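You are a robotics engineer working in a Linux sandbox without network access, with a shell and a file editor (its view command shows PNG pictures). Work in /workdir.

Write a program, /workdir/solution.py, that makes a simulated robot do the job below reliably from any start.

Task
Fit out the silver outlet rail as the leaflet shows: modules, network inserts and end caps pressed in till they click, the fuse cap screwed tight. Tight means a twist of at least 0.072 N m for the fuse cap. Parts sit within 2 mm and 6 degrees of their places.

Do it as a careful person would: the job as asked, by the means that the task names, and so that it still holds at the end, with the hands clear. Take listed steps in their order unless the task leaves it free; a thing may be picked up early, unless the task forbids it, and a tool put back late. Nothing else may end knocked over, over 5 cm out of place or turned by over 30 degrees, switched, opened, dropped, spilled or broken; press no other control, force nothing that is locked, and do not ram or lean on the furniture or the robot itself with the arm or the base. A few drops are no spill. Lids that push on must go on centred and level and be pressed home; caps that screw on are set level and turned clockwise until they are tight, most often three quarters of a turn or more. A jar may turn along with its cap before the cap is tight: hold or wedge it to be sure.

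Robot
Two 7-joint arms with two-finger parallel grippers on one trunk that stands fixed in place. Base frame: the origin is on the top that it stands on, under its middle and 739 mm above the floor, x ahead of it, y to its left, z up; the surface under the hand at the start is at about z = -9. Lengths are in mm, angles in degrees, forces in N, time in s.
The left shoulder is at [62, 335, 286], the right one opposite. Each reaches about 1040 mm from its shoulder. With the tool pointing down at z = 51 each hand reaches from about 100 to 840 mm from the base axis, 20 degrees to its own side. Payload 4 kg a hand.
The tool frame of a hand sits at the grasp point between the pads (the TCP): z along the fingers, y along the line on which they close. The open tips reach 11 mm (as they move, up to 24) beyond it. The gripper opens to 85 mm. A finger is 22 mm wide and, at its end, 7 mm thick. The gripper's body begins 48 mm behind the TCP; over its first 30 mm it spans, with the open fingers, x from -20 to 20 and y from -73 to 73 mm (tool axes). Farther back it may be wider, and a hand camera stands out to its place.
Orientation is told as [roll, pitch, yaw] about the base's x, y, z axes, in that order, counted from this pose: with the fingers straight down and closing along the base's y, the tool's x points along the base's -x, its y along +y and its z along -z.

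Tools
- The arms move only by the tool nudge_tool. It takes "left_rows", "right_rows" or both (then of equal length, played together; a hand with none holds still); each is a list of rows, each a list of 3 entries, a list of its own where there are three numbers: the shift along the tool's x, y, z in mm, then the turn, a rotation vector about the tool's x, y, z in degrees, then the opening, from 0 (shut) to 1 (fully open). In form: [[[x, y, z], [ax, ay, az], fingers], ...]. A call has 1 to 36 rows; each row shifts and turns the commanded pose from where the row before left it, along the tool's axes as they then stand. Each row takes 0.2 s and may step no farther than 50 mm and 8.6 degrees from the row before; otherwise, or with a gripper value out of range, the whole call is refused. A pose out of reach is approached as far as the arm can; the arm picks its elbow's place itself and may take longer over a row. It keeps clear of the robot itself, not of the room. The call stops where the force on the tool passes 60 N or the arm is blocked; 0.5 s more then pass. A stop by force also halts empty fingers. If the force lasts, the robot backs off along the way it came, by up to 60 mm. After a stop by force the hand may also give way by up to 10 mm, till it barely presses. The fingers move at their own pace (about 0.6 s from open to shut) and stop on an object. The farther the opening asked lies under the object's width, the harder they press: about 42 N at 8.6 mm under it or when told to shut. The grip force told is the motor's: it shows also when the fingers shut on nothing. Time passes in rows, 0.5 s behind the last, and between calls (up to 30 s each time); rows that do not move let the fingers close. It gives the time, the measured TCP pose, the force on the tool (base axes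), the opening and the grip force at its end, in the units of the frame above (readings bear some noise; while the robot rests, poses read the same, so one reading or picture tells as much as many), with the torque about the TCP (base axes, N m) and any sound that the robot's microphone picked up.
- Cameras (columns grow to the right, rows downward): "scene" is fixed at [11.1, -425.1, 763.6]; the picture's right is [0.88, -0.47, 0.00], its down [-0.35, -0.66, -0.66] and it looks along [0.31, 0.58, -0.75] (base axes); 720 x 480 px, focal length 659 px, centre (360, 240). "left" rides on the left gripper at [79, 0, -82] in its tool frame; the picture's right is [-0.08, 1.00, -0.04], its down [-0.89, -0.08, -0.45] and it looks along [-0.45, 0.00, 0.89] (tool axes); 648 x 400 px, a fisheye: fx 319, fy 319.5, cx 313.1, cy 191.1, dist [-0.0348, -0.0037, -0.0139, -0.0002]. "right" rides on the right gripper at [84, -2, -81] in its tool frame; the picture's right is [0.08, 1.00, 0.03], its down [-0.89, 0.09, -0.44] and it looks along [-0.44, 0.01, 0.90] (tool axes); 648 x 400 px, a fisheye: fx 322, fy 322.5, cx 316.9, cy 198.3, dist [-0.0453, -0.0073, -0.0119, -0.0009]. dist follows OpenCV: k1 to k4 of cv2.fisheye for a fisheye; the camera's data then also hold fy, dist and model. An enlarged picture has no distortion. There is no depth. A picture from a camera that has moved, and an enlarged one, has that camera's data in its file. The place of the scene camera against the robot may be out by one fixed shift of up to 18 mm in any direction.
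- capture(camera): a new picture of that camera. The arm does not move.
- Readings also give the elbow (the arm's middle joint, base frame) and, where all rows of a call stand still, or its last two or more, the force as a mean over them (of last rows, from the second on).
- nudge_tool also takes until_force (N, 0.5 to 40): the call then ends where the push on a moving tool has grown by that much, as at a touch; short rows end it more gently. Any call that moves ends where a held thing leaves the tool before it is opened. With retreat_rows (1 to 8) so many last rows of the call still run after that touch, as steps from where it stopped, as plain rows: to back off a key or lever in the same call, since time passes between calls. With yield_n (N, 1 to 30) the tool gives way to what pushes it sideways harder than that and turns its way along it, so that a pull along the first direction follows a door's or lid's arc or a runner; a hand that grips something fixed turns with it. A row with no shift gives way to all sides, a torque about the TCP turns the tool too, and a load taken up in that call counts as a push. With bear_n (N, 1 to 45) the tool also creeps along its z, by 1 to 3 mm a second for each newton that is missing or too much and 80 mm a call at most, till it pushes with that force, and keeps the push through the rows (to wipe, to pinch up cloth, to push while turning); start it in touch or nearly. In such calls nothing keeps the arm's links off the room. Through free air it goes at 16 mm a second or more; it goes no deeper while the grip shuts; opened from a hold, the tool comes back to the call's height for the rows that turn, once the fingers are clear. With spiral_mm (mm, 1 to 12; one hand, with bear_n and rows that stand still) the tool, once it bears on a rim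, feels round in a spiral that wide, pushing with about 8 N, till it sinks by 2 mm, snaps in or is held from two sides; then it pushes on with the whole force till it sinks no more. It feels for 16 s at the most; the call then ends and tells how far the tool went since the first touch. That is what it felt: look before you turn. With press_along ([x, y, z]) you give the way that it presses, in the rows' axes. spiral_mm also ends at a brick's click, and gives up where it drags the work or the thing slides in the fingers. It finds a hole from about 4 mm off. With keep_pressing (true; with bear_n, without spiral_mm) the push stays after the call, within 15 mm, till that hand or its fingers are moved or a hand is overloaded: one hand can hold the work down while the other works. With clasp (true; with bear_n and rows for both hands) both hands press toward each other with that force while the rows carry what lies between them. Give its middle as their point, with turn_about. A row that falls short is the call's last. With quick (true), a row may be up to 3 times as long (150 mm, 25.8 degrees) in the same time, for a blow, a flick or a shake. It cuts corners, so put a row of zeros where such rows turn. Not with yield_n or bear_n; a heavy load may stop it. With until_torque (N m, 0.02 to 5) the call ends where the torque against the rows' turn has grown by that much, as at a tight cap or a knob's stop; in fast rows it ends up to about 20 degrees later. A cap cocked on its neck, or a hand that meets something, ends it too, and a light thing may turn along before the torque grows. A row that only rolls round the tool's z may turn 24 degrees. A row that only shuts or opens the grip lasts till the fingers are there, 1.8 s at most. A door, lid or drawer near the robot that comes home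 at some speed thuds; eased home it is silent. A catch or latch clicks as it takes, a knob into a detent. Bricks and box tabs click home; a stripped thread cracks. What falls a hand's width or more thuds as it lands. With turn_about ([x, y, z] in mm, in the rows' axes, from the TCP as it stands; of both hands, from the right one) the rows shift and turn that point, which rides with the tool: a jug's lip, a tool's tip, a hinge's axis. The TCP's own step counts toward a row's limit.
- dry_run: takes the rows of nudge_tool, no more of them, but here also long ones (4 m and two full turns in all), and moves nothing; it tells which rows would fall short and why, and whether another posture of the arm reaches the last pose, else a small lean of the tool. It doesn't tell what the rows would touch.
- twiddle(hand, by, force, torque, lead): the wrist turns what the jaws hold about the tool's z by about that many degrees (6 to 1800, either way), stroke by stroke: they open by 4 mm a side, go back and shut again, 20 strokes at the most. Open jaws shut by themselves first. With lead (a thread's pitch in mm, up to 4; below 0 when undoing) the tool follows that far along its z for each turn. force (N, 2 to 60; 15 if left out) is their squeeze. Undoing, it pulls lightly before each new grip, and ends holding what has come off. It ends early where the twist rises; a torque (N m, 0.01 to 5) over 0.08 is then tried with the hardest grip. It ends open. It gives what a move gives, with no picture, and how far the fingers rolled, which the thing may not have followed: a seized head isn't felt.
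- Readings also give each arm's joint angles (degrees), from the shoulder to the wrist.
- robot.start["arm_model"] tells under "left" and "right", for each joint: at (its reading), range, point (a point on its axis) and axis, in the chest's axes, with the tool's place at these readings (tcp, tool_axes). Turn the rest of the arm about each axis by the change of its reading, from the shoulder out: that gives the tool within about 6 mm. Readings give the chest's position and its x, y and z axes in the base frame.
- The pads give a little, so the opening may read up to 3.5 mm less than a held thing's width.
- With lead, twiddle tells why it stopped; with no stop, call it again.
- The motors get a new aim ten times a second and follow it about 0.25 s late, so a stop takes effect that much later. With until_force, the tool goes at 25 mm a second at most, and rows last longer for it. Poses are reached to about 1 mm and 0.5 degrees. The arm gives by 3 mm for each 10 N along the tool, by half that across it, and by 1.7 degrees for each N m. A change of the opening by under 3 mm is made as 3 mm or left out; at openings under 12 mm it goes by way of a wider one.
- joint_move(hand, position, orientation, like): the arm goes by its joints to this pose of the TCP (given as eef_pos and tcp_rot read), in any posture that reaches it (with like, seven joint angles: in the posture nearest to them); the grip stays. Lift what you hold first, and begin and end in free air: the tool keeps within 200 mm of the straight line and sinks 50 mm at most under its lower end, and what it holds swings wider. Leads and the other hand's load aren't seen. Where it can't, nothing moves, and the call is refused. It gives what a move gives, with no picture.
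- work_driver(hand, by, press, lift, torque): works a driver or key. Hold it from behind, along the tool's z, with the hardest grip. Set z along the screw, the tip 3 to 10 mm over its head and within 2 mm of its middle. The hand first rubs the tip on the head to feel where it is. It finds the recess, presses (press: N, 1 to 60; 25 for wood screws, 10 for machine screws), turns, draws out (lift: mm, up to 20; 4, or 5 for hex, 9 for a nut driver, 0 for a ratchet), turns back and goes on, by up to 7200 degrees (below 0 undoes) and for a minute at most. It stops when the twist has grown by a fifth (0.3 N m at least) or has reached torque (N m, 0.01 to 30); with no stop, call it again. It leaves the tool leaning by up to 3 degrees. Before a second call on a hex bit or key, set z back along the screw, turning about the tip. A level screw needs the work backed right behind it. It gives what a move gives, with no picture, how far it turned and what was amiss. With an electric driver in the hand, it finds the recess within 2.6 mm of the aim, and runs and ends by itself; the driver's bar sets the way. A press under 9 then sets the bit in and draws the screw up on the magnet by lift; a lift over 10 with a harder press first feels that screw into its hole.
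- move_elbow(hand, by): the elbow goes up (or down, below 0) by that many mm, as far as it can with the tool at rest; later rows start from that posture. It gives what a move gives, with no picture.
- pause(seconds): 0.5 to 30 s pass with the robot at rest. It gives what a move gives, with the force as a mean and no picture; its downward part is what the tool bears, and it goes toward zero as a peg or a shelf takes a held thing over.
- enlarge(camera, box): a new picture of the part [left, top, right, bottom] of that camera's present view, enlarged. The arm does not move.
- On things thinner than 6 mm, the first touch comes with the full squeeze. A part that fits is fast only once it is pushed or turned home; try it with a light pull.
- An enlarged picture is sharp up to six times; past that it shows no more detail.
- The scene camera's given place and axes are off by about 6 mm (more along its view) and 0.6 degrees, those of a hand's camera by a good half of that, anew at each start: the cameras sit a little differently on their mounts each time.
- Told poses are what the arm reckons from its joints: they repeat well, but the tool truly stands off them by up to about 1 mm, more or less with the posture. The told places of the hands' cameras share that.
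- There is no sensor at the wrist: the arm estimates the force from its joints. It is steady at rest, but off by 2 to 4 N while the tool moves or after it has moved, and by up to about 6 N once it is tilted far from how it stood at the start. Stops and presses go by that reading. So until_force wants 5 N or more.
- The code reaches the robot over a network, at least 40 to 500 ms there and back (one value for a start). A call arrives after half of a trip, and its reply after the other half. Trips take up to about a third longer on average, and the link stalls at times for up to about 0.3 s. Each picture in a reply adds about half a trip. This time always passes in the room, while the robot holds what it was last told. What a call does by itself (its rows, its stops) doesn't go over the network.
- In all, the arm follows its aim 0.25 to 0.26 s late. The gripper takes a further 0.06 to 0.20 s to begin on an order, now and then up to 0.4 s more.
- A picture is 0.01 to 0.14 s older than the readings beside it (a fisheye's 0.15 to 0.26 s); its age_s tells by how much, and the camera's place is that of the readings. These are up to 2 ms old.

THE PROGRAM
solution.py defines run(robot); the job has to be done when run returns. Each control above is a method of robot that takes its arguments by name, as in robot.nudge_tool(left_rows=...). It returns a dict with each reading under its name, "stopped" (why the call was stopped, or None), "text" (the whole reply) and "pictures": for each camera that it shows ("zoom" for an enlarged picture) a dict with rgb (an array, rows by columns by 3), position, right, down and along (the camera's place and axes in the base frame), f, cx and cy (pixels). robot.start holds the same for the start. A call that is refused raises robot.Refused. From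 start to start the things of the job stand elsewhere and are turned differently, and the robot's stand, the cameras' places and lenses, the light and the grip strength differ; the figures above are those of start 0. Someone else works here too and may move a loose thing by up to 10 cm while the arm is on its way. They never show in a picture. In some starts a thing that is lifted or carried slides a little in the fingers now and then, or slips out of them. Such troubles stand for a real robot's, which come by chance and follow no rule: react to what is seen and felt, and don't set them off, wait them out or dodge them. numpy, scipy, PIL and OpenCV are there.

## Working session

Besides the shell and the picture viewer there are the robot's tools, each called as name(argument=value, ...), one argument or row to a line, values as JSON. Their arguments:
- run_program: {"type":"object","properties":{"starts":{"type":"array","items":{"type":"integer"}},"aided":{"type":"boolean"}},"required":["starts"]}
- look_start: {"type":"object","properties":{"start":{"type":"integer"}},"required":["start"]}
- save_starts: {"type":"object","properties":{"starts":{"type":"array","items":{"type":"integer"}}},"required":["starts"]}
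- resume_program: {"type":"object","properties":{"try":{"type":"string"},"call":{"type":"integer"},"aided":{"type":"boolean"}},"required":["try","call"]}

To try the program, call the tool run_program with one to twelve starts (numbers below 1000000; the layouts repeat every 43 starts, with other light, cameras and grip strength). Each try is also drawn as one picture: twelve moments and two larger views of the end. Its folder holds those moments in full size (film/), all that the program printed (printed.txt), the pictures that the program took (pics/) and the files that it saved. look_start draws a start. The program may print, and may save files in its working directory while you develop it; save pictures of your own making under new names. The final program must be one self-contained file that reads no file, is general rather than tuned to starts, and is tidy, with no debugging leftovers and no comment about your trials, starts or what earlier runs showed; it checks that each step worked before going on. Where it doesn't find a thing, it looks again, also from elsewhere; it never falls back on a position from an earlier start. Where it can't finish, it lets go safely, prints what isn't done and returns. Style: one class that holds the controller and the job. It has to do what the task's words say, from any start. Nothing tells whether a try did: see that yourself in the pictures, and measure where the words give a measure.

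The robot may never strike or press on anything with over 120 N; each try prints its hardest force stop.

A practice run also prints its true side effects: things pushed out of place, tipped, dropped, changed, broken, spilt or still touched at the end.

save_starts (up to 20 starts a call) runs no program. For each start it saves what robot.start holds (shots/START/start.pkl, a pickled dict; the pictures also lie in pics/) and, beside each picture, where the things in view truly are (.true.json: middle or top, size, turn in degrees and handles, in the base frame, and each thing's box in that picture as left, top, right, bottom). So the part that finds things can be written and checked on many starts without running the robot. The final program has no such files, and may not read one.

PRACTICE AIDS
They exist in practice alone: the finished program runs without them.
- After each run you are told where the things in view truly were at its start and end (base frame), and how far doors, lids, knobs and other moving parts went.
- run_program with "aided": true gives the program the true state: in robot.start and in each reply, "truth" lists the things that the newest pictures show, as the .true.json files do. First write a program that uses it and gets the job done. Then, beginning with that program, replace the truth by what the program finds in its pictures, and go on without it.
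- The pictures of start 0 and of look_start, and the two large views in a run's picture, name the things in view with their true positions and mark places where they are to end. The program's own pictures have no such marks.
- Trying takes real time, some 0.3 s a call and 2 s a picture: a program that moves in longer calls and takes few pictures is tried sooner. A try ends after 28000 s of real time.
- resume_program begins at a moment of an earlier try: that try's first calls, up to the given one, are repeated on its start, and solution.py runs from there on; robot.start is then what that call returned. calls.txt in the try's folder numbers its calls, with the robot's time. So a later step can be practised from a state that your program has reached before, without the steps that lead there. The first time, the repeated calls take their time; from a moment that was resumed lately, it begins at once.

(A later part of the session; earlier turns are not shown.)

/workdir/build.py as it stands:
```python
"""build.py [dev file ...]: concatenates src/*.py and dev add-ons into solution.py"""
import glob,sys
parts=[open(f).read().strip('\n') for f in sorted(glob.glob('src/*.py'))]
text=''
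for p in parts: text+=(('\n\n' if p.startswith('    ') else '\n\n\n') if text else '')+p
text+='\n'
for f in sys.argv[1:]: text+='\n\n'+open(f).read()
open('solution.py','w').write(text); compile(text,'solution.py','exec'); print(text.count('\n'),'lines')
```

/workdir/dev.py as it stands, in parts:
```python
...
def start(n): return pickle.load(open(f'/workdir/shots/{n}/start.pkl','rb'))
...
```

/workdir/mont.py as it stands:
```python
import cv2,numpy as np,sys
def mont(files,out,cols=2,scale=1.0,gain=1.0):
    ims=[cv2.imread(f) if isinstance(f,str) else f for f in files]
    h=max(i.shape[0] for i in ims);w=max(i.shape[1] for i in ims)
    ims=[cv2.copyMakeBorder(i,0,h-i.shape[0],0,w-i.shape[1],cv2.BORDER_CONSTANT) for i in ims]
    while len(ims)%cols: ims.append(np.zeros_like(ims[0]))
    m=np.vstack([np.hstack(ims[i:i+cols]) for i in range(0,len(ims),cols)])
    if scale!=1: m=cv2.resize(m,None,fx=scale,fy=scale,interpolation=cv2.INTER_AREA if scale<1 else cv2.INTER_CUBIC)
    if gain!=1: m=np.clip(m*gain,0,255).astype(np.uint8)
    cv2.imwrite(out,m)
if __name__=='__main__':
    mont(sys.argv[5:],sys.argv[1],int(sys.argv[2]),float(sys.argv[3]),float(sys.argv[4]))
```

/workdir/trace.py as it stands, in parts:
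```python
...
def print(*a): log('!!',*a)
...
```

```bash
cd /workdir && md5sum solution.py final_a.py && ls runs | tail -9 && for d in runs/045_*; do echo "$d: $(tr '\n' '|' < $d/printed.txt | cut -c1-300)"; done; ls runs/045_start243/film
```

```text
262a28183a7cb9d272842c8132384e71  solution.py
262a28183a7cb9d272842c8132384e71  final_a.py
044_start231
045_start237
045_start238
045_start239
045_start240
045_start241
045_start242
045_start243
045_start244
runs/045_start237: green: it is not where it was|insert: it slipped out of the fingers|end cap: it slipped out of the fingers|end cap: it slipped out of the fingers|The rail is fitted out.|
runs/045_start238: insert: the fingers did not close on it|The rail is fitted out.|
runs/045_start239: fuse cap: the left arm does not get there|end cap: the fingers did not close on it|The rail is fitted out.|
runs/045_start240: The rail is fitted out.|
runs/045_start241: The rail is fitted out.|
runs/045_start242: The rail is fitted out.|
runs/045_start243: black: it is not where it was|grey: it slipped out of the fingers|green: it slipped out of the fingers|insert: it slipped out of the fingers|insert: it lies another way round|insert: it slipped out of the fingers|insert: it slipped out of the fingers|The rail is fitted out.|
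runs/045_start244: white: it slipped out of the fingers|end cap: the left arm cannot reach there|The rail is fitted out.|
00_0s.png
01_40s.png
02_89s.png
03_170s.png
04_245s.png
05_341s.png
06_526s.png
07_724s.png
08_892s.png
09_1047s.png
10_1301s.png
11_1456s.png
```

View /workdir/runs/045_start243/film.png

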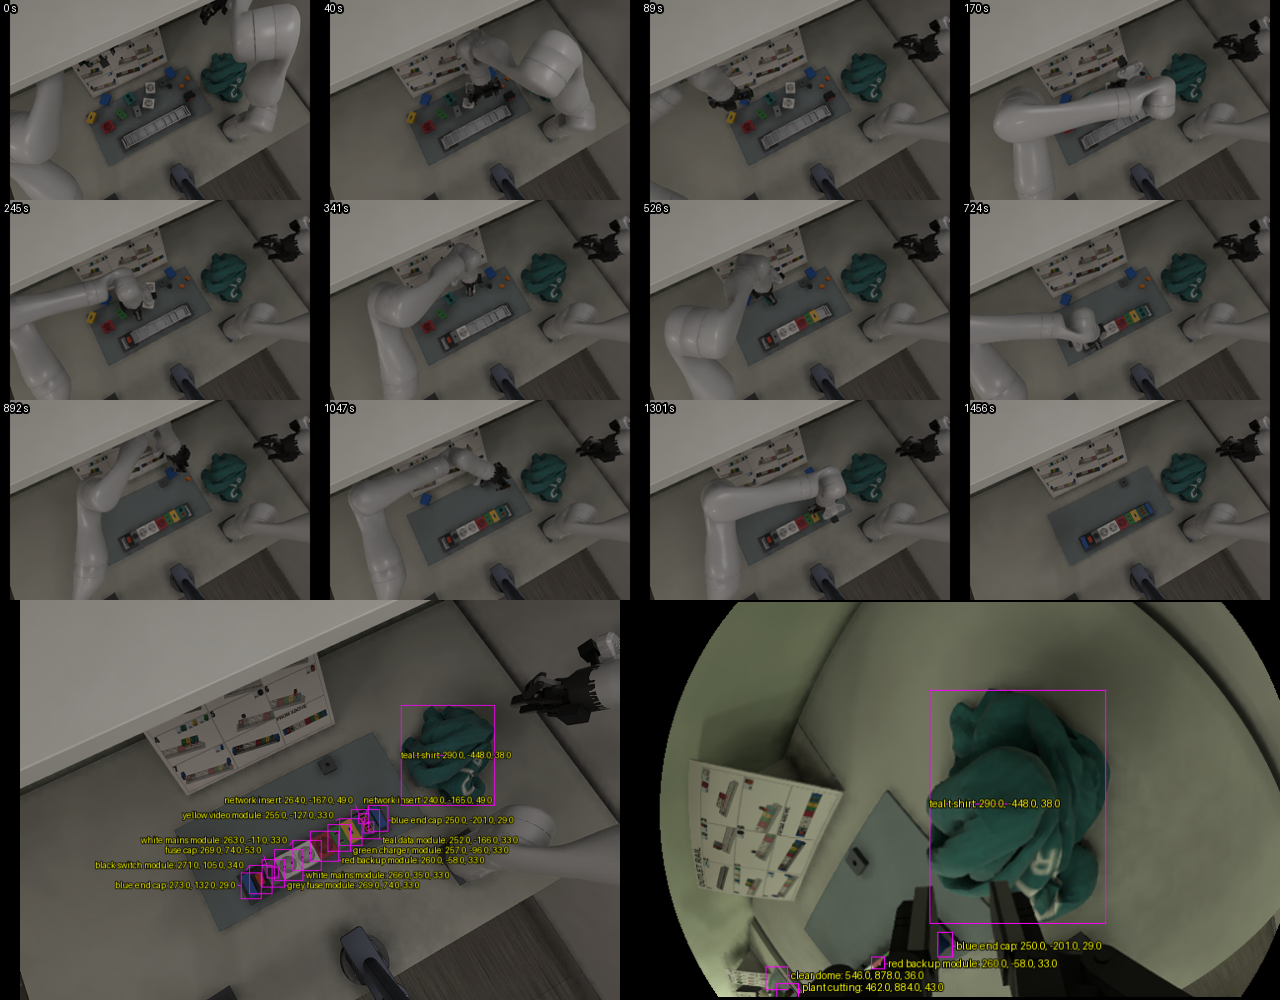

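run_program(
  starts=[245,246,247,248,249,250,251,252],
)

```text
start 245: the program ran to its end; ended at 1175 s after 573 calls; force stops 0; side effects: none; picture: runs/046_start245/film.png
truly, at the start (base frame, mm): black switch module middle [417.0, -162.0, 17.0], turned -121.0 degrees; grey fuse module middle [307.0, 312.0, 13.0], turned -92.0 degrees; white mains module middle [341.0, 201.0, 19.0], turned -85.0 degrees; white mains module middle [304.0, -21.0, 19.0], turned 131.0 degrees; red backup module middle [402.0, -29.0, 19.0], turned 86.0 degrees; green charger module middle [361.0, 83.0, 19.0], turned 116.0 degrees; yellow video module middle [410.0, 195.0, 19.0], turned -149.0 degrees; teal data module middle [435.0, 72.0, 18.0], turned 124.0 degrees; fuse cap middle [362.0, -163.0, 16.0], turned 33.0 degrees; network insert middle [449.0, -89.0, 5.0], turned -54.0 degrees; blue end cap middle [440.0, 232.0, 10.0], turned -20.0 degrees; network insert middle [232.0, -236.0, 11.0], turned -139.0 degrees; blue end cap middle [403.0, -227.0, 12.0], turned 103.0 degrees; teal t-shirt middle [304.0, -391.0, 38.0], its own corners (two of the hem, then the upper outer ends) [[443.0, -427.0, -1.0], [305.0, -410.0, -1.0], [385.0, -309.0, 0.0], [379.0, -466.0, -2.0]], the middle of its top edge [164.0, -391.0, 6.0], 13% lying open; outlet rail leaflet middle [592.0, 43.0, 130.0], turned -87.0 degrees; outlet kit board middle [299.0, 25.0, 6.0], turned -87.0 degrees
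truly, at the end (base frame, mm): black switch module middle [218.0, 153.0, 33.0], turned -87.0 degrees; grey fuse module middle [219.0, 124.0, 31.0], turned -87.0 degrees; white mains module middle [224.0, 43.0, 31.0], turned -86.0 degrees; white mains module middle [222.0, 87.0, 31.0], turned 93.0 degrees; red backup module middle [227.0, -1.0, 31.0], turned 93.0 degrees; green charger module middle [229.0, -37.0, 31.0], turned 93.0 degrees; yellow video module middle [231.0, -66.0, 31.0], turned -87.0 degrees; teal data module middle [233.0, -103.0, 31.0], turned 93.0 degrees; fuse cap middle [219.0, 124.0, 50.0], turned 147.0 degrees; network insert middle [244.0, -102.0, 47.0], turned 93.0 degrees; blue end cap middle [216.0, 179.0, 27.0], turned 93.0 degrees; network insert middle [222.0, -104.0, 47.0], turned 93.0 degrees; blue end cap middle [235.0, -137.0, 27.0], turned -87.0 degrees; teal t-shirt middle [304.0, -391.0, 38.0], its own corners (two of the hem, then the upper outer ends) [[443.0, -427.0, -1.0], [305.0, -410.0, -1.0], [385.0, -309.0, 0.0], [379.0, -466.0, -2.0]], the middle of its top edge [164.0, -391.0, 6.0], 13% lying open; clear dome middle [383.0, 957.0, 37.0], turned -87.0 degrees; plant cutting middle [298.0, 952.0, 43.0], turned 123.0 degrees
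The rail is fitted out.

start 246: the program ran to its end; ended at 1230 s after 518 calls; force stops 0; side effects: none; picture: runs/046_start246/film.png
truly, at the start (base frame, mm): black switch module middle [281.0, -272.0, 17.0], turned 58.0 degrees; grey fuse module middle [374.0, 237.0, 20.0], turned -156.0 degrees; white mains module middle [283.0, 140.0, 20.0], turned -167.0 degrees; white mains module middle [316.0, -60.0, 20.0], turned 46.0 degrees; red backup module middle [395.0, -63.0, 20.0], turned -163.0 degrees; green charger module middle [291.0, 5.0, 20.0], turned 116.0 degrees; yellow video module middle [288.0, 216.0, 20.0], turned -78.0 degrees; teal data module middle [417.0, 63.0, 19.0], turned -103.0 degrees; fuse cap middle [351.0, -131.0, 16.0], turned 100.0 degrees; network insert middle [320.0, -184.0, 11.0], turned -63.0 degrees; blue end cap middle [374.0, 132.0, 12.0], turned 165.0 degrees; network insert middle [402.0, -252.0, 11.0], turned -123.0 degrees; blue end cap middle [393.0, -188.0, 12.0], turned 47.0 degrees; outlet rail leaflet middle [572.0, 9.0, 130.0], turned -83.0 degrees; teal t-shirt middle [341.0, -447.0, 38.0], its own corners (two of the hem, then the upper outer ends) [[482.0, -470.0, -1.0], [343.0, -465.0, -1.0], [414.0, -358.0, 0.0], [421.0, -514.0, -2.0]], the middle of its top edge [201.0, -459.0, 6.0], 13% lying open; outlet kit board middle [297.0, -33.0, 6.0], turned -81.0 degrees
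truly, at the end (base frame, mm): black switch module middle [204.0, 88.0, 33.0], turned -81.0 degrees; grey fuse module middle [208.0, 59.0, 31.0], turned -81.0 degrees; white mains module middle [221.0, -21.0, 32.0], turned -81.0 degrees; white mains module middle [214.0, 23.0, 31.0], turned 99.0 degrees; red backup module middle [227.0, -65.0, 31.0], turned -81.0 degrees; green charger module middle [233.0, -101.0, 31.0], turned 99.0 degrees; yellow video module middle [237.0, -131.0, 32.0], turned -81.0 degrees; teal data module middle [243.0, -167.0, 31.0], turned -82.0 degrees; fuse cap middle [208.0, 59.0, 51.0], turned -61.0 degrees; network insert middle [254.0, -166.0, 47.0], turned 99.0 degrees; blue end cap middle [200.0, 115.0, 27.0], turned 99.0 degrees; network insert middle [232.0, -169.0, 47.0], turned 99.0 degrees; blue end cap middle [248.0, -201.0, 27.0], turned 99.0 degrees; teal t-shirt middle [341.0, -447.0, 38.0], its own corners (two of the hem, then the upper outer ends) [[482.0, -470.0, -1.0], [343.0, -465.0, -1.0], [414.0, -358.0, 0.0], [421.0, -514.0, -2.0]], the middle of its top edge [201.0, -459.0, 6.0], 13% lying open; clear dome middle [296.0, 903.0, 37.0], turned -81.0 degrees
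The rail is fitted out.

start 247: the program ran to its end; ended at 1137 s after 544 calls; force stops 0; side effects: none; picture: runs/046_start247/film.png
truly, at the start (base frame, mm): black switch module middle [264.0, -209.0, 14.0], turned -91.0 degrees; grey fuse module middle [280.0, 41.0, 12.0], turned 150.0 degrees; white mains module middle [246.0, 109.0, 12.0], turned 92.0 degrees; white mains module middle [259.0, -147.0, 12.0], turned 86.0 degrees; red backup module middle [345.0, -167.0, 12.0], turned -85.0 degrees; green charger module middle [259.0, -66.0, 12.0], turned -87.0 degrees; yellow video module middle [353.0, -13.0, 12.0], turned 91.0 degrees; teal data module middle [395.0, -71.0, 7.0], turned 94.0 degrees; fuse cap middle [304.0, -246.0, 9.0], turned 125.0 degrees; network insert middle [246.0, -258.0, 7.0], turned 160.0 degrees; blue end cap middle [369.0, 117.0, 5.0], turned 2.0 degrees; network insert middle [309.0, -340.0, 4.0], turned 60.0 degrees; blue end cap middle [359.0, -285.0, 6.0], turned 43.0 degrees; outlet rail leaflet middle [543.0, -106.0, 124.0], turned -88.0 degrees; teal t-shirt middle [241.0, -526.0, 32.0], its own corners (two of the hem, then the upper outer ends) [[378.0, -565.0, -7.0], [241.0, -545.0, -8.0], [324.0, -446.0, -6.0], [313.0, -602.0, -8.0]], the middle of its top edge [101.0, -522.0, 0.0], 13% lying open; outlet kit board middle [246.0, -110.0, 0.0], turned -88.0 degrees
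truly, at the end (base frame, mm): black switch module middle [171.0, 16.0, 25.0], turned -88.0 degrees; grey fuse module middle [171.0, -13.0, 24.0], turned 92.0 degrees; white mains module middle [174.0, -92.0, 24.0], turned 91.0 degrees; white mains module middle [172.0, -49.0, 24.0], turned 92.0 degrees; red backup module middle [175.0, -135.0, 24.0], turned -88.0 degrees; green charger module middle [176.0, -171.0, 24.0], turned -88.0 degrees; yellow video module middle [177.0, -199.0, 24.0], turned 92.0 degrees; teal data module middle [178.0, -235.0, 24.0], turned 92.0 degrees; fuse cap middle [171.0, -13.0, 43.0], turned 109.0 degrees; network insert middle [167.0, -235.0, 40.0], turned 92.0 degrees; blue end cap middle [170.0, 41.0, 20.0], turned -88.0 degrees; network insert middle [189.0, -235.0, 40.0], turned 92.0 degrees; blue end cap middle [179.0, -268.0, 20.0], turned 92.0 degrees; teal t-shirt middle [241.0, -526.0, 32.0], its own corners (two of the hem, then the upper outer ends) [[378.0, -565.0, -7.0], [241.0, -545.0, -8.0], [324.0, -446.0, -6.0], [313.0, -602.0, -8.0]], the middle of its top edge [101.0, -522.0, 0.0], 13% lying open
red: it is not where it was
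The rail is fitted out.

start 248: the program ran to its end; ended at 1145 s after 524 calls; force stops 0; side effects: none; picture: runs/046_start248/film.png
truly, at the start (base frame, mm): black switch module middle [408.0, -47.0, 19.0], turned -35.0 degrees; grey fuse module middle [384.0, 82.0, 18.0], turned 88.0 degrees; white mains module middle [369.0, 3.0, 18.0], turned -20.0 degrees; white mains module middle [410.0, -128.0, 18.0], turned 39.0 degrees; red backup module middle [318.0, -196.0, 18.0], turned -30.0 degrees; green charger module middle [478.0, -146.0, 14.0], turned 32.0 degrees; yellow video module middle [300.0, -264.0, 18.0], turned -106.0 degrees; teal data module middle [403.0, -213.0, 18.0], turned -40.0 degrees; fuse cap middle [403.0, -311.0, 16.0], turned -159.0 degrees; network insert middle [353.0, -346.0, 9.0], turned -8.0 degrees; blue end cap middle [441.0, 23.0, 10.0], turned -99.0 degrees; network insert middle [241.0, -382.0, 9.0], turned -79.0 degrees; blue end cap middle [335.0, -410.0, 10.0], turned 41.0 degrees; teal t-shirt middle [248.0, -582.0, 36.0], its own corners (two of the hem, then the upper outer ends) [[378.0, -642.0, -4.0], [245.0, -600.0, -4.0], [342.0, -516.0, -3.0], [307.0, -668.0, -4.0]], the middle of its top edge [110.0, -556.0, 4.0], 13% lying open; outlet kit board middle [316.0, -171.0, 4.0], turned -97.0 degrees; outlet rail middle [240.0, -162.0, 18.0], turned -97.0 degrees
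truly, at the end (base frame, mm): black switch module middle [257.0, -26.0, 32.0], turned -97.0 degrees; grey fuse module middle [253.0, -56.0, 30.0], turned 83.0 degrees; white mains module middle [249.0, -94.0, 30.0], turned -97.0 degrees; white mains module middle [243.0, -140.0, 30.0], turned 83.0 degrees; red backup module middle [237.0, -186.0, 30.0], turned -97.0 degrees; green charger module middle [233.0, -224.0, 30.0], turned 83.0 degrees; yellow video module middle [229.0, -255.0, 30.0], turned -97.0 degrees; teal data module middle [224.0, -293.0, 30.0], turned -97.0 degrees; fuse cap middle [253.0, -56.0, 50.0], turned 78.0 degrees; network insert middle [236.0, -294.0, 47.0], turned 83.0 degrees; blue end cap middle [261.0, 2.0, 26.0], turned 83.0 degrees; network insert middle [213.0, -291.0, 47.0], turned 83.0 degrees; blue end cap middle [220.0, -328.0, 26.0], turned 83.0 degrees; teal t-shirt middle [248.0, -582.0, 36.0], its own corners (two of the hem, then the upper outer ends) [[378.0, -642.0, -4.0], [245.0, -600.0, -4.0], [342.0, -516.0, -3.0], [307.0, -668.0, -4.0]], the middle of its top edge [110.0, -556.0, 4.0], 13% lying open
The rail is fitted out.

start 249: the program ran to its end; ended at 1748 s after 805 calls; force stops 0; side effects: none; picture: runs/046_start249/film.png
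truly, at the start (base frame, mm): black switch module middle [283.0, -204.0, 22.0], turned -43.0 degrees; grey fuse module middle [260.0, -53.0, 20.0], turned 127.0 degrees; white mains module middle [232.0, 90.0, 20.0], turned 83.0 degrees; white mains module middle [294.0, -124.0, 20.0], turned -110.0 degrees; red backup module middle [372.0, -105.0, 20.0], turned 100.0 degrees; green charger module middle [243.0, 11.0, 20.0], turned 81.0 degrees; yellow video module middle [297.0, 158.0, 20.0], turned 126.0 degrees; teal data module middle [346.0, -25.0, 20.0], turned -53.0 degrees; fuse cap middle [387.0, -164.0, 17.0], turned -142.0 degrees; network insert middle [320.0, -235.0, 10.0], turned -170.0 degrees; blue end cap middle [384.0, 69.0, 10.0], turned 12.0 degrees; network insert middle [306.0, -269.0, 10.0], turned -174.0 degrees; blue end cap middle [463.0, -219.0, 6.0], turned 176.0 degrees; outlet rail leaflet middle [548.0, -31.0, 129.0], turned -78.0 degrees; outlet kit board middle [260.0, -93.0, 6.0], turned -78.0 degrees; teal t-shirt middle [329.0, -504.0, 37.0], its own corners (two of the hem, then the upper outer ends) [[471.0, -518.0, -2.0], [333.0, -522.0, -2.0], [397.0, -410.0, -1.0], [414.0, -566.0, -3.0]], the middle of its top edge [190.0, -524.0, 5.0], 13% lying open
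truly, at the end (base frame, mm): black switch module middle [154.0, 26.0, 34.0], turned -78.0 degrees; grey fuse module middle [161.0, -4.0, 33.0], turned 102.0 degrees; white mains module middle [170.0, -43.0, 33.0], turned 103.0 degrees; white mains module middle [180.0, -89.0, 33.0], turned -78.0 degrees; red backup module middle [190.0, -135.0, 33.0], turned 102.0 degrees; green charger module middle [198.0, -174.0, 33.0], turned 102.0 degrees; yellow video module middle [204.0, -205.0, 33.0], turned 102.0 degrees; teal data module middle [213.0, -243.0, 33.0], turned -78.0 degrees; fuse cap middle [161.0, -4.0, 53.0], turned -25.0 degrees; network insert middle [201.0, -246.0, 50.0], turned 103.0 degrees; blue end cap middle [149.0, 54.0, 28.0], turned 102.0 degrees; network insert middle [225.0, -240.0, 50.0], turned 101.0 degrees; blue end cap middle [221.0, -278.0, 28.0], turned 102.0 degrees; teal t-shirt middle [329.0, -504.0, 37.0], its own corners (two of the hem, then the upper outer ends) [[471.0, -518.0, -2.0], [333.0, -522.0, -2.0], [397.0, -410.0, -1.0], [414.0, -566.0, -3.0]], the middle of its top edge [190.0, -524.0, 5.0], 13% lying open
grey: the fingers did not close on it
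insert: it is not where it was
insert: something is in the way of the fingers
insert: something is in the way of the fingers
insert: something is in the way of the fingers
insert: something is in the way of the fingers
insert: something is in the way of the fingers
insert: something is in the way of the fingers
insert: something is in the way of the fingers
The rail is fitted out.

start 250: the program ran to its end; ended at 1091 s after 511 calls; force stops 0; side effects: none; picture: runs/046_start250/film.png
truly, at the start (base frame, mm): black switch module middle [393.0, 213.0, 23.0], turned 134.0 degrees; grey fuse module middle [401.0, -31.0, 21.0], turned -160.0 degrees; white mains module middle [306.0, 126.0, 21.0], turned 6.0 degrees; white mains module middle [434.0, -99.0, 21.0], turned -149.0 degrees; red backup module middle [346.0, -73.0, 21.0], turned 59.0 degrees; green charger module middle [364.0, -160.0, 21.0], turned 106.0 degrees; yellow video module middle [351.0, 29.0, 21.0], turned -163.0 degrees; teal data module middle [445.0, 0.0, 21.0], turned 82.0 degrees; fuse cap middle [454.0, -149.0, 18.0], turned 143.0 degrees; network insert middle [369.0, -207.0, 12.0], turned 62.0 degrees; blue end cap middle [436.0, 131.0, 13.0], turned -69.0 degrees; network insert middle [370.0, -302.0, 12.0], turned -6.0 degrees; blue end cap middle [460.0, -235.0, 13.0], turned 78.0 degrees; outlet rail leaflet middle [614.0, -33.0, 130.0], turned -85.0 degrees; teal t-shirt middle [341.0, -476.0, 38.0], its own corners (two of the hem, then the upper outer ends) [[480.0, -507.0, -1.0], [342.0, -495.0, -2.0], [419.0, -392.0, 0.0], [417.0, -548.0, -2.0]], the middle of its top edge [200.0, -480.0, 6.0], 13% lying open; outlet kit board middle [322.0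, -60.0, 7.0], turned -85.0 degrees
truly, at the end (base frame, mm): black switch module middle [229.0, 76.0, 36.0], turned 95.0 degrees; grey fuse module middle [231.0, 43.0, 34.0], turned 95.0 degrees; white mains module middle [235.0, 3.0, 34.0], turned -85.0 degrees; white mains module middle [239.0, -45.0, 34.0], turned -84.0 degrees; red backup module middle [243.0, -94.0, 34.0], turned 95.0 degrees; green charger module middle [247.0, -134.0, 34.0], turned 95.0 degrees; yellow video module middle [250.0, -166.0, 34.0], turned -85.0 degrees; teal data module middle [253.0, -206.0, 34.0], turned 96.0 degrees; fuse cap middle [231.0, 44.0, 56.0], turned -99.0 degrees; network insert middle [266.0, -205.0, 52.0], turned 95.0 degrees; blue end cap middle [226.0, 105.0, 30.0], turned -85.0 degrees; network insert middle [241.0, -208.0, 52.0], turned 96.0 degrees; blue end cap middle [257.0, -243.0, 30.0], turned -85.0 degrees; clear dome middle [376.0, 874.0, 36.0], turned -85.0 degrees; plant cutting middle [292.0, 866.0, 43.0], turned 125.0 degrees; teal t-shirt middle [341.0, -476.0, 38.0], its own corners (two of the hem, then the upper outer ends) [[480.0, -507.0, -1.0], [342.0, -495.0, -2.0], [419.0, -392.0, 0.0], [417.0, -548.0, -2.0]], the middle of its top edge [200.0, -480.0, 6.0], 13% lying open
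insert: the fingers did not close on it
The rail is fitted out.

start 251: the program ran to its end; ended at 1156 s after 579 calls; force stops 0; side effects: none; picture: runs/046_start251/film.png
truly, at the start (base frame, mm): black switch module middle [367.0, -28.0, 17.0], turned 111.0 degrees; grey fuse module middle [394.0, 263.0, 19.0], turned -14.0 degrees; white mains module middle [397.0, 45.0, 19.0], turned 173.0 degrees; white mains module middle [464.0, -9.0, 19.0], turned 139.0 degrees; red backup module middle [484.0, 113.0, 19.0], turned -10.0 degrees; green charger module middle [385.0, 152.0, 19.0], turned -96.0 degrees; yellow video module middle [468.0, 213.0, 19.0], turned -41.0 degrees; teal data module middle [479.0, 299.0, 19.0], turned 135.0 degrees; fuse cap middle [447.0, -101.0, 16.0], turned -94.0 degrees; network insert middle [400.0, -75.0, 10.0], turned -120.0 degrees; blue end cap middle [549.0, 187.0, 6.0], turned -18.0 degrees; network insert middle [248.0, -150.0, 10.0], turned 122.0 degrees; blue end cap middle [387.0, -165.0, 12.0], turned -81.0 degrees; outlet kit board middle [368.0, 78.0, 6.0], turned -101.0 degrees; outlet rail middle [294.0, 92.0, 20.0], turned -101.0 degrees; teal t-shirt middle [271.0, -327.0, 38.0], its own corners (two of the hem, then the upper outer ends) [[396.0, -396.0, -2.0], [267.0, -345.0, -2.0], [369.0, -268.0, -1.0], [324.0, -417.0, -2.0]], the middle of its top edge [135.0, -292.0, 6.0], 13% lying open
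truly, at the end (base frame, mm): black switch module middle [320.0, 228.0, 33.0], turned -101.0 degrees; grey fuse module middle [314.0, 198.0, 32.0], turned -101.0 degrees; white mains module middle [307.0, 161.0, 32.0], turned -101.0 degrees; white mains module middle [298.0, 116.0, 32.0], turned 79.0 degrees; red backup module middle [290.0, 71.0, 32.0], turned 79.0 degrees; green charger module middle [282.0, 34.0, 32.0], turned -101.0 degrees; yellow video module middle [277.0, 4.0, 32.0], turned -101.0 degrees; teal data module middle [269.0, -33.0, 32.0], turned 79.0 degrees; fuse cap middle [314.0, 198.0, 52.0], turned -120.0 degrees; network insert middle [258.0, -31.0, 48.0], turned -101.0 degrees; blue end cap middle [325.0, 254.0, 28.0], turned 79.0 degrees; network insert middle [281.0, -35.0, 48.0], turned 79.0 degrees; blue end cap middle [263.0, -67.0, 28.0], turned 79.0 degrees; teal t-shirt middle [271.0, -327.0, 38.0], its own corners (two of the hem, then the upper outer ends) [[396.0, -396.0, -2.0], [267.0, -345.0, -2.0], [369.0, -268.0, -1.0], [324.0, -417.0, -2.0]], the middle of its top edge [135.0, -292.0, 6.0], 13% lying open; rooting pot middle [523.0, 990.0, 21.0], turned -101.0 degrees; plant cutting middle [597.0, 976.0, 43.0], turned 109.0 degrees
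black: something is in the way of the fingers
insert: something is in the way of the fingers
insert: something is in the way of the fingers
The rail is fitted out.

start 252: the program ran to its end; ended at 1306 s after 639 calls; force stops 0; side effects: none; picture: runs/046_start252/film.png
truly, at the start (base frame, mm): black switch module middle [254.0, -271.0, 17.0], turned 60.0 degrees; grey fuse module middle [305.0, 14.0, 20.0], turned -107.0 degrees; white mains module middle [315.0, -71.0, 20.0], turned -159.0 degrees; white mains module middle [387.0, -75.0, 20.0], turned -175.0 degrees; red backup module middle [297.0, 143.0, 20.0], turned -74.0 degrees; green charger module middle [362.0, 202.0, 20.0], turned 148.0 degrees; yellow video module middle [266.0, 237.0, 20.0], turned -22.0 degrees; teal data module middle [429.0, -2.0, 17.0], turned -96.0 degrees; fuse cap middle [352.0, -193.0, 14.0], turned -82.0 degrees; network insert middle [313.0, -228.0, 14.0], turned -49.0 degrees; blue end cap middle [438.0, 93.0, 9.0], turned 4.0 degrees; network insert middle [398.0, -268.0, 10.0], turned -52.0 degrees; blue end cap middle [431.0, -209.0, 12.0], turned 6.0 degrees; outlet rail leaflet middle [574.0, -25.0, 128.0], turned -86.0 degrees; teal t-shirt middle [290.0, -462.0, 37.0], its own corners (two of the hem, then the upper outer ends) [[428.0, -496.0, -3.0], [290.0, -480.0, -3.0], [370.0, -379.0, -2.0], [364.0, -536.0, -3.0]], the middle of its top edge [149.0, -462.0, 5.0], 13% lying open; outlet kit board middle [281.0, -45.0, 5.0], turned -86.0 degrees
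truly, at the end (base frame, mm): black switch module middle [192.0, 91.0, 34.0], turned -86.0 degrees; grey fuse module middle [194.0, 59.0, 32.0], turned -86.0 degrees; white mains module middle [197.0, 19.0, 32.0], turned -86.0 degrees; white mains module middle [200.0, -29.0, 33.0], turned 94.0 degrees; red backup module middle [203.0, -76.0, 32.0], turned -86.0 degrees; green charger module middle [206.0, -116.0, 33.0], turned 94.0 degrees; yellow video module middle [209.0, -148.0, 32.0], turned -86.0 degrees; teal data module middle [211.0, -187.0, 32.0], turned -86.0 degrees; fuse cap middle [194.0, 59.0, 53.0], turned 109.0 degrees; network insert middle [199.0, -188.0, 51.0], turned -86.0 degrees; blue end cap middle [190.0, 119.0, 28.0], turned 94.0 degrees; network insert middle [223.0, -186.0, 51.0], turned 94.0 degrees; blue end cap middle [213.0, -224.0, 28.0], turned -86.0 degrees; teal t-shirt middle [290.0, -462.0, 37.0], its own corners (two of the hem, then the upper outer ends) [[428.0, -496.0, -3.0], [290.0, -480.0, -3.0], [370.0, -379.0, -2.0], [364.0, -536.0, -3.0]], the middle of its top edge [149.0, -462.0, 5.0], 13% lying open; rooting pot middle [197.0, 876.0, 20.0], turned -86.0 degrees; plant cutting middle [273.0, 882.0, 42.0], turned 124.0 degrees
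insert: the fingers did not close on it
insert: no click was heard, but it sits at its full depth
end cap: it sits in the fingers the wrong way
The rail is fitted out.
```

```bash
cd /workdir && cat runs/046_start252/printed.txt; grep -n "twiddle" runs/046_start252/calls.txt | tail -1; awk '$1>395' runs/046_start252/calls.txt | awk '{printf "%s:%s:%s  ", $1,$2,substr($4,1,3)} END{print ""}'; ls runs/046_start252/pics | tail -50 | tr '\n' ' '; cat pic.py; cat t_res.py t_go.py
```

```text
insert: the fingers did not close on it
insert: no click was heard, but it sits at its full depth
end cap: it sits in the fingers the wrong way
The rail is fitted out.
335:335 748.7 s twiddle
396:865.5:joi  397:867.9:joi  398:870.3:joi  399:872.0:joi  400:874.2:joi  401:876.4:joi  402:878.6:joi  403:880.9:joi  404:883.7:joi  405:884.9:nud  406:885.0:enl  407:886.3:nud  408:888.7:nud  409:889.9:nud  410:891.0:nud  411:893.3:nud  412:894.1:nud  413:898.9:nud  414:899.0:enl  415:902.2:nud  416:902.3:enl  417:905.9:joi  418:908.5:joi  419:910.5:joi  420:912.5:joi  421:914.6:joi  422:916.9:joi  423:919.1:joi  424:923.1:nud  425:923.1:enl  426:926.2:joi  427:929.0:joi  428:932.5:joi  429:935.3:joi  430:938.1:joi  431:939.9:joi  432:940.9:nud  433:941.0:enl  434:943.3:nud  435:945.3:joi  436:947.3:joi  437:949.9:joi  438:952.7:joi  439:955.4:joi  440:957.5:joi  441:959.5:joi  442:961.6:joi  443:963.9:joi  444:965.7:joi  445:967.5:joi  446:969.4:joi  447:971.3:joi  448:973.1:joi  449:975.5:joi  450:978.0:joi  451:980.3:joi  452:981.3:nud  453:981.4:enl  454:982.9:nud  455:985.4:nud  456:986.6:nud  457:987.7:nud  458:993.4:nud  459:993.4:enl  460:994.6:nud  461:997.0:nud  462:998.4:nud  463:1000.0:nud  464:1002.4:nud  465:1006.4:nud  466:1006.5:enl  467:1007.6:nud  468:1010.0:nud  469:1011.2:nud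  470:1012.3:nud  471:1014.3:nud  472:1014.4:enl  473:1016.1:nud  474:1018.0:nud  475:1020.2:nud  476:1022.2:nud  477:1024.1:nud  478:1026.1:nud  479:1027.1:nud  480:1028.2:nud  481:1029.6:nud  482:1030.6:nud  483:1031.4:nud  484:1032.4:nud  485:1033.6:nud  486:1034.5:nud  487:1035.5:nud  488:1038.2:nud  489:1040.2:nud  490:1042.2:nud  491:1044.2:nud  492:1045.2:nud  493:1046.2:nud  494:1046.9:nud  495:1047.7:nud  496:1053.1:nud  497:1055.8:joi  498:1058.3:joi  499:1060.8:joi  500:1063.3:joi  501:1065.1:joi  502:1066.2:nud  503:1066.2:enl  504:1067.3:nud  505:1069.7:nud  506:1070.9:nud  507:1072.0:nud  508:1076.5:nud  509:1076.5:enl  510:1077.8:nud  511:1080.1:nud  512:1081.6:nud  513:1083.0:nud  514:1085.6:nud  515:1087.5:joi  516:1090.1:joi  517:1092.5:joi  518:1094.9:joi  519:1097.1:joi  520:1099.3:joi  521:1101.3:joi  522:1103.2:joi  523:1105.1:joi  524:1106.1:nud  525:1106.2:enl  526:1107.3:nud  527:1109.5:nud  528:1110.6:nud  529:1111.8:nud  530:1114.0:nud  531:1114.0:enl  532:1116.9:nud  533:1117.0:enl  534:1119.6:nud  535:1119.7:enl  536:1122.1:nud  537:1122.3:enl  538:1123.6:nud  539:1125.7:nud  540:1127.1:nud  541:1128.3:nud  542:1129.1:nud  543:1131.6:nud  544:1131.7:enl  545:1134.6:nud  546:1134.7:enl  547:1137.5:nud  548:1139.9:nud  549:1140.0:enl  550:1141.1:nud  551:1143.3:nud  552:1144.5:nud  553:1145.6:nud  554:1148.0:nud  555:1148.1:enl  556:1149.9:nud  557:1152.2:nud  558:1153.2:nud  559:1156.4:nud  560:1158.4:nud  561:1159.3:nud  562:1161.2:nud  563:1162.6:nud  564:1163.5:nud  565:1165.5:joi  566:1168.1:joi  567:1170.7:joi  568:1173.3:joi  569:1175.8:joi  570:1177.9:joi  571:1178.9:nud  572:1179.0:enl  573:1180.8:joi  574:1183.2:joi  575:1185.5:joi  576:1187.8:joi  577:1188.8:nud  578:1188.9:enl  579:1196.0:nud  580:1197.2:nud  581:1197.3:enl  582:1198.4:nud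  583:1200.6:nud  584:1201.8:nud  585:1203.0:nud  586:1207.1:nud  587:1207.3:enl  588:1208.2:nud  589:1210.6:nud  590:1212.0:nud  591:1213.4:nud  592:1215.6:nud  593:1216.5:nud  594:1218.8:joi  595:1221.2:joi  596:1223.6:joi  597:1225.9:joi  598:1228.5:joi  599:1230.5:joi  600:1232.7:joi  601:1234.9:joi  602:1237.0:joi  603:1239.2:joi  604:1242.0:joi  605:1244.8:joi  606:1247.5:joi  607:1249.6:joi  608:1251.8:joi  609:1254.2:joi  610:1255.2:nud  611:1255.3:enl  612:1256.4:nud  613:1258.9:nud  614:1260.1:nud  615:1261.2:nud  616:1264.0:nud  617:1264.1:enl  618:1265.9:nud  619:1269.0:nud  620:1270.0:nud  621:1270.9:nud  622:1274.3:nud  623:1276.3:nud  624:1277.3:nud  625:1278.7:nud  626:1280.0:nud  627:1280.8:nud  628:1283.6:joi  629:1285.8:joi  630:1288.0:joi  631:1290.3:joi  632:1292.2:joi  633:1293.5:mov  634:1296.0:joi  635:1298.3:joi  636:1300.0:joi  637:1301.7:joi  638:1303.7:joi  639:1305.7:joi  
465_zoom.json 465_zoom.png 467_zoom.json 467_zoom.png 476_zoom.json 476_zoom.png 485_zoom.json 485_zoom.png 506_zoom.json 506_zoom.png 512_zoom.json 512_zoom.png 519_zoom.json 519_zoom.png 525_zoom.json 525_zoom.png 557_zoom.json 557_zoom.png 563_zoom.json 563_zoom.png 580_zoom.json 580_zoom.png 586_zoom.json 586_zoom.png 588_zoom.json 588_zoom.png 590_zoom.json 590_zoom.png 592_zoom.json 592_zoom.png 599_zoom.json 599_zoom.png 601_zoom.json 601_zoom.png 605_zoom.json 605_zoom.png 611_zoom.json 611_zoom.png 628_zoom.json 628_zoom.png 634_zoom.json 634_zoom.png 637_zoom.json 637_zoom.png 644_zoom.json 644_zoom.png 668_zoom.json 668_zoom.png 675_zoom.json 675_zoom.png """pic.py rundir out cols scale call..: montage of the pictures taken at these call numbers"""
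import sys,glob,os
from mont import mont
def files(d):
    calls=[int(l.split()[0]) for l in open(d+'/calls.txt') if 'enlarge' in l]
    fs=sorted(glob.glob(d+'/pics/*_zoom.png'),key=lambda f:int(os.path.basename(f).split('_')[0]))
    return dict(zip(calls,fs))
if __name__=='__main__':
    m=files(sys.argv[1]); mont([m[int(c)] for c in sys.argv[5:]],sys.argv[2],int(sys.argv[3]),float(sys.argv[4]),1.6)
import pickle
def resumed(robot,run,n):
    np.set_printoptions(precision=1,suppress=True,linewidth=200)
    b=RailFitter.__new__(RailFitter); d=pickle.load(open('/workdir/runs/%s/s%04d.pkl'%(run,n),'rb'))
    vars(b).update(d); b.bare_rail=scaled(rail_shape(),b.scale); b.robot=robot; b.memo={}
    k=int(run.split('start')[1]); s0=pickle.load(open('/workdir/shots/%d/start.pkl'%k,'rb'))
    b.state={**s0,**robot.start}; robot.start['pictures']=s0['pictures']
    for p in b.parts: p.shape=scaled(part_shape(p.kind),b.scale); p.holds=holds_of(p.kind,p.shape)
    b.attainable={h:elbow_range(h,b.joints(h),b.room) for h in MIRROR}
    return b
def run(robot):
    b=resumed(Spy(robot),'042_start231',498); b.fit_out()
```

```bash
cd /workdir; cat clicks.py | head -30
```

```text
import re,sys,glob
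for d in sorted(glob.glob('runs/%s*'%sys.argv[1])):
    o=[];k=''
    for l in open(d+'/log.txt'):
        if l.startswith('=='): k=l.split()[2][:3]
        m=re.search(r'heard: (\w+)',l)
        if m: 
            F=re.search(r'F \[(.*?)\]',l).group(1).split(', '); b=re.search(r'bear_n=(\d+)',l)
            o.append('%s:%s%s%s'%(k,b.group(1) if b else l.split()[2][:5],'P' if P else '','' if m.group(1)=='snap' else m.group(1)))
        if 'come_over' in l: P=1
        if 'pick' in l: P=0
    print(d[5:],*o)
```

```bash
cd /workdir && cat > solution.py <<'E'
def run(robot):
    print(robot.start['text'][-300:])
    for cam in ('scene',):
        r = robot.capture(camera=cam)
        for t in r.get('truth', []):
            if any(k in t['name'] for k in ('insert', 'teal data', 'fuse', 'end cap')):
                print({k: v for k, v in t.items() if k not in ('box', 'boxes')})
E
python pic.py runs/046_start252 v/s252.png 3 0.6 466 472 549 555 587 617
```

```text
(no output)
```

resume_program(
  try="046_start252",
  call=639,
  aided=true,
)

```text
start 252: the program ran to its end; ended at 1306 s after 1 calls; force stops 0; side effects: none; picture: runs/047_start252/film.png
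truly, at the start (base frame, mm): black switch module middle [254.0, -271.0, 17.0], turned 60.0 degrees; grey fuse module middle [305.0, 14.0, 20.0], turned -107.0 degrees; white mains module middle [315.0, -71.0, 20.0], turned -159.0 degrees; white mains module middle [387.0, -75.0, 20.0], turned -175.0 degrees; red backup module middle [297.0, 143.0, 20.0], turned -74.0 degrees; green charger module middle [362.0, 202.0, 20.0], turned 148.0 degrees; yellow video module middle [266.0, 237.0, 20.0], turned -22.0 degrees; teal data module middle [429.0, -2.0, 17.0], turned -96.0 degrees; fuse cap middle [352.0, -193.0, 14.0], turned -82.0 degrees; network insert middle [313.0, -228.0, 14.0], turned -49.0 degrees; blue end cap middle [438.0, 93.0, 9.0], turned 4.0 degrees; network insert middle [398.0, -268.0, 10.0], turned -52.0 degrees; blue end cap middle [431.0, -209.0, 12.0], turned 6.0 degrees; outlet rail leaflet middle [574.0, -25.0, 128.0], turned -86.0 degrees; teal t-shirt middle [290.0, -462.0, 37.0], its own corners (two of the hem, then the upper outer ends) [[428.0, -496.0, -3.0], [290.0, -480.0, -3.0], [370.0, -379.0, -2.0], [364.0, -536.0, -3.0]], the middle of its top edge [149.0, -462.0, 5.0], 13% lying open; outlet kit board middle [281.0, -45.0, 5.0], turned -86.0 degrees
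truly, at the end (base frame, mm): black switch module middle [192.0, 91.0, 34.0], turned -86.0 degrees; grey fuse module middle [194.0, 59.0, 32.0], turned -86.0 degrees; white mains module middle [197.0, 19.0, 32.0], turned -86.0 degrees; white mains module middle [200.0, -29.0, 33.0], turned 94.0 degrees; red backup module middle [203.0, -76.0, 32.0], turned -86.0 degrees; green charger module middle [206.0, -116.0, 33.0], turned 94.0 degrees; yellow video module middle [209.0, -148.0, 32.0], turned -86.0 degrees; teal data module middle [211.0, -187.0, 32.0], turned -86.0 degrees; fuse cap middle [194.0, 59.0, 53.0], turned 109.0 degrees; network insert middle [199.0, -188.0, 51.0], turned -86.0 degrees; blue end cap middle [190.0, 119.0, 28.0], turned 94.0 degrees; network insert middle [223.0, -186.0, 51.0], turned 94.0 degrees; blue end cap middle [213.0, -224.0, 28.0], turned -86.0 degrees; teal t-shirt middle [290.0, -462.0, 37.0], its own corners (two of the hem, then the upper outer ends) [[428.0, -496.0, -3.0], [290.0, -480.0, -3.0], [370.0, -379.0, -2.0], [364.0, -536.0, -3.0]], the middle of its top edge [149.0, -462.0, 5.0], 13% lying open; rooting pot middle [197.0, 876.0, 20.0], turned -86.0 degrees; plant cutting middle [273.0, 882.0, 42.0], turned 124.0 degrees
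0, -3.0]
right_torque: [0.09, -0.19, 0.0]
right_opening: 61.1
right_grip_force: 0.1
right_joint angles: [-148.2, 32.1, -73.8, 120.3, -1.8, 67.3, 2.7]
right_elbow: [-131.1, -436.9, 644.9]
chest position: [0.0, 0.2, 285.7]
chest axes: [[1.0, 0.0, 0.0], [0.0, 1.0, 0.0], [0.0, 0.0, 1.0]]
stops so far: 1
{'name': 'grey fuse module', 'centre': [194.0, 59.0, 32.0], 'size': [31.0, 55.0, 35.0], 'yaw': -86.0, 'tilt': 0, 'foot_top_z': [15.0, 50.0]}
{'name': 'teal data module', 'centre': [211.0, -187.0, 32.0], 'size': [47.0, 55.0, 35.0], 'yaw': -86.0, 'tilt': 0, 'foot_top_z': [15.0, 50.0]}
{'name': 'fuse cap', 'centre': [194.0, 59.0, 53.0], 'size': [24.0, 24.0, 28.0], 'yaw': 109.0, 'tilt': 0, 'foot_top_z': [39.0, 68.0]}
{'name': 'network insert', 'centre': [199.0, -188.0, 51.0], 'size': [16.0, 18.0, 23.0], 'yaw': -86.0, 'tilt': 0, 'foot_top_z': [40.0, 62.0]}
{'name': 'blue end cap', 'centre': [190.0, 119.0, 28.0], 'size': [20.0, 55.0, 44.0], 'yaw': 94.0, 'tilt': 0, 'foot_top_z': [6.0, 50.0]}
{'name': 'network insert', 'centre': [223.0, -186.0, 51.0], 'size': [16.0, 18.0, 23.0], 'yaw': 94.0, 'tilt': 0, 'foot_top_z': [40.0, 62.0]}
{'name': 'blue end cap', 'centre': [213.0, -224.0, 28.0], 'size': [20.0, 55.0, 44.0], 'yaw': -86.0, 'tilt': 0, 'foot_top_z': [6.0, 50.0]}
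```

View /workdir/v/s252.png

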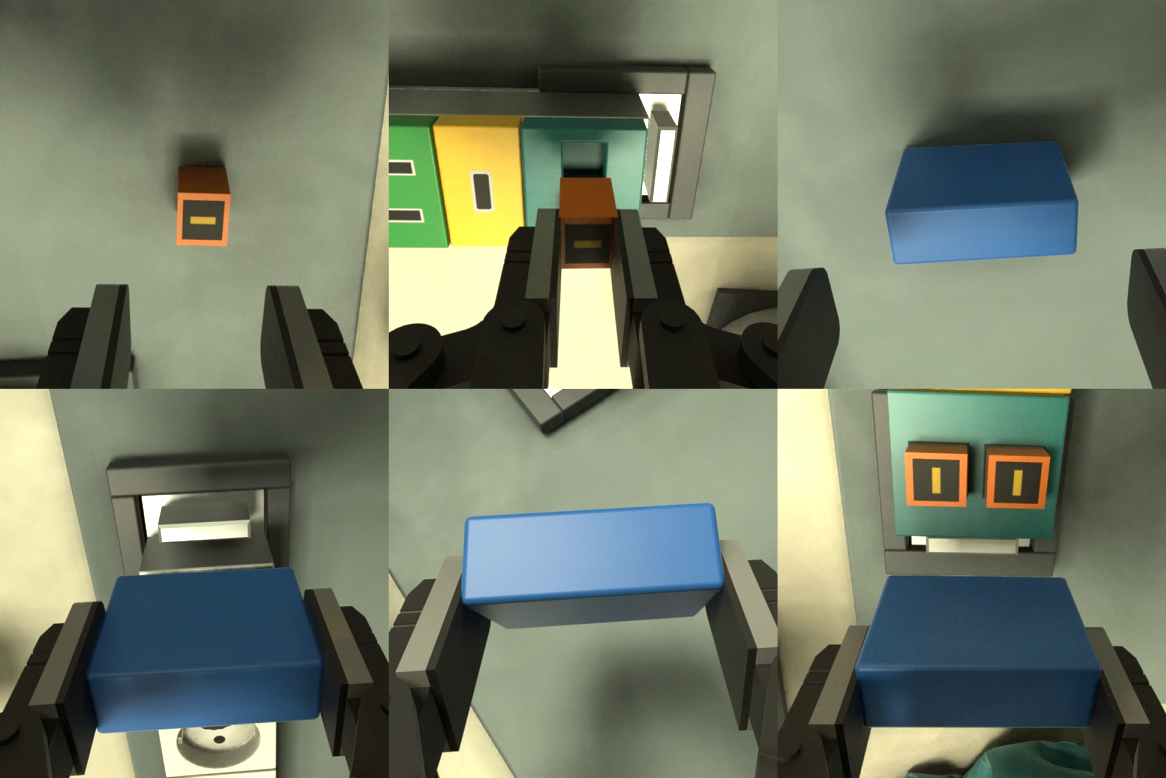

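```bash
cd /workdir && python build.py trace.py && ls runs | awk -F start '{ if ($2%43==37) print }'
```

```text
2156 lines
046_start252
047_start252
```

save_starts(
  starts=[249,251,252],
)

```text
shots/249: start.pkl, pics/000_scene.true.json, pics/000_right.true.json, pics/000_left.true.json
shots/251: start.pkl, pics/000_scene.true.json, pics/000_right.true.json, pics/000_left.true.json
shots/252: start.pkl, pics/000_scene.true.json, pics/000_right.true.json, pics/000_left.true.json
```

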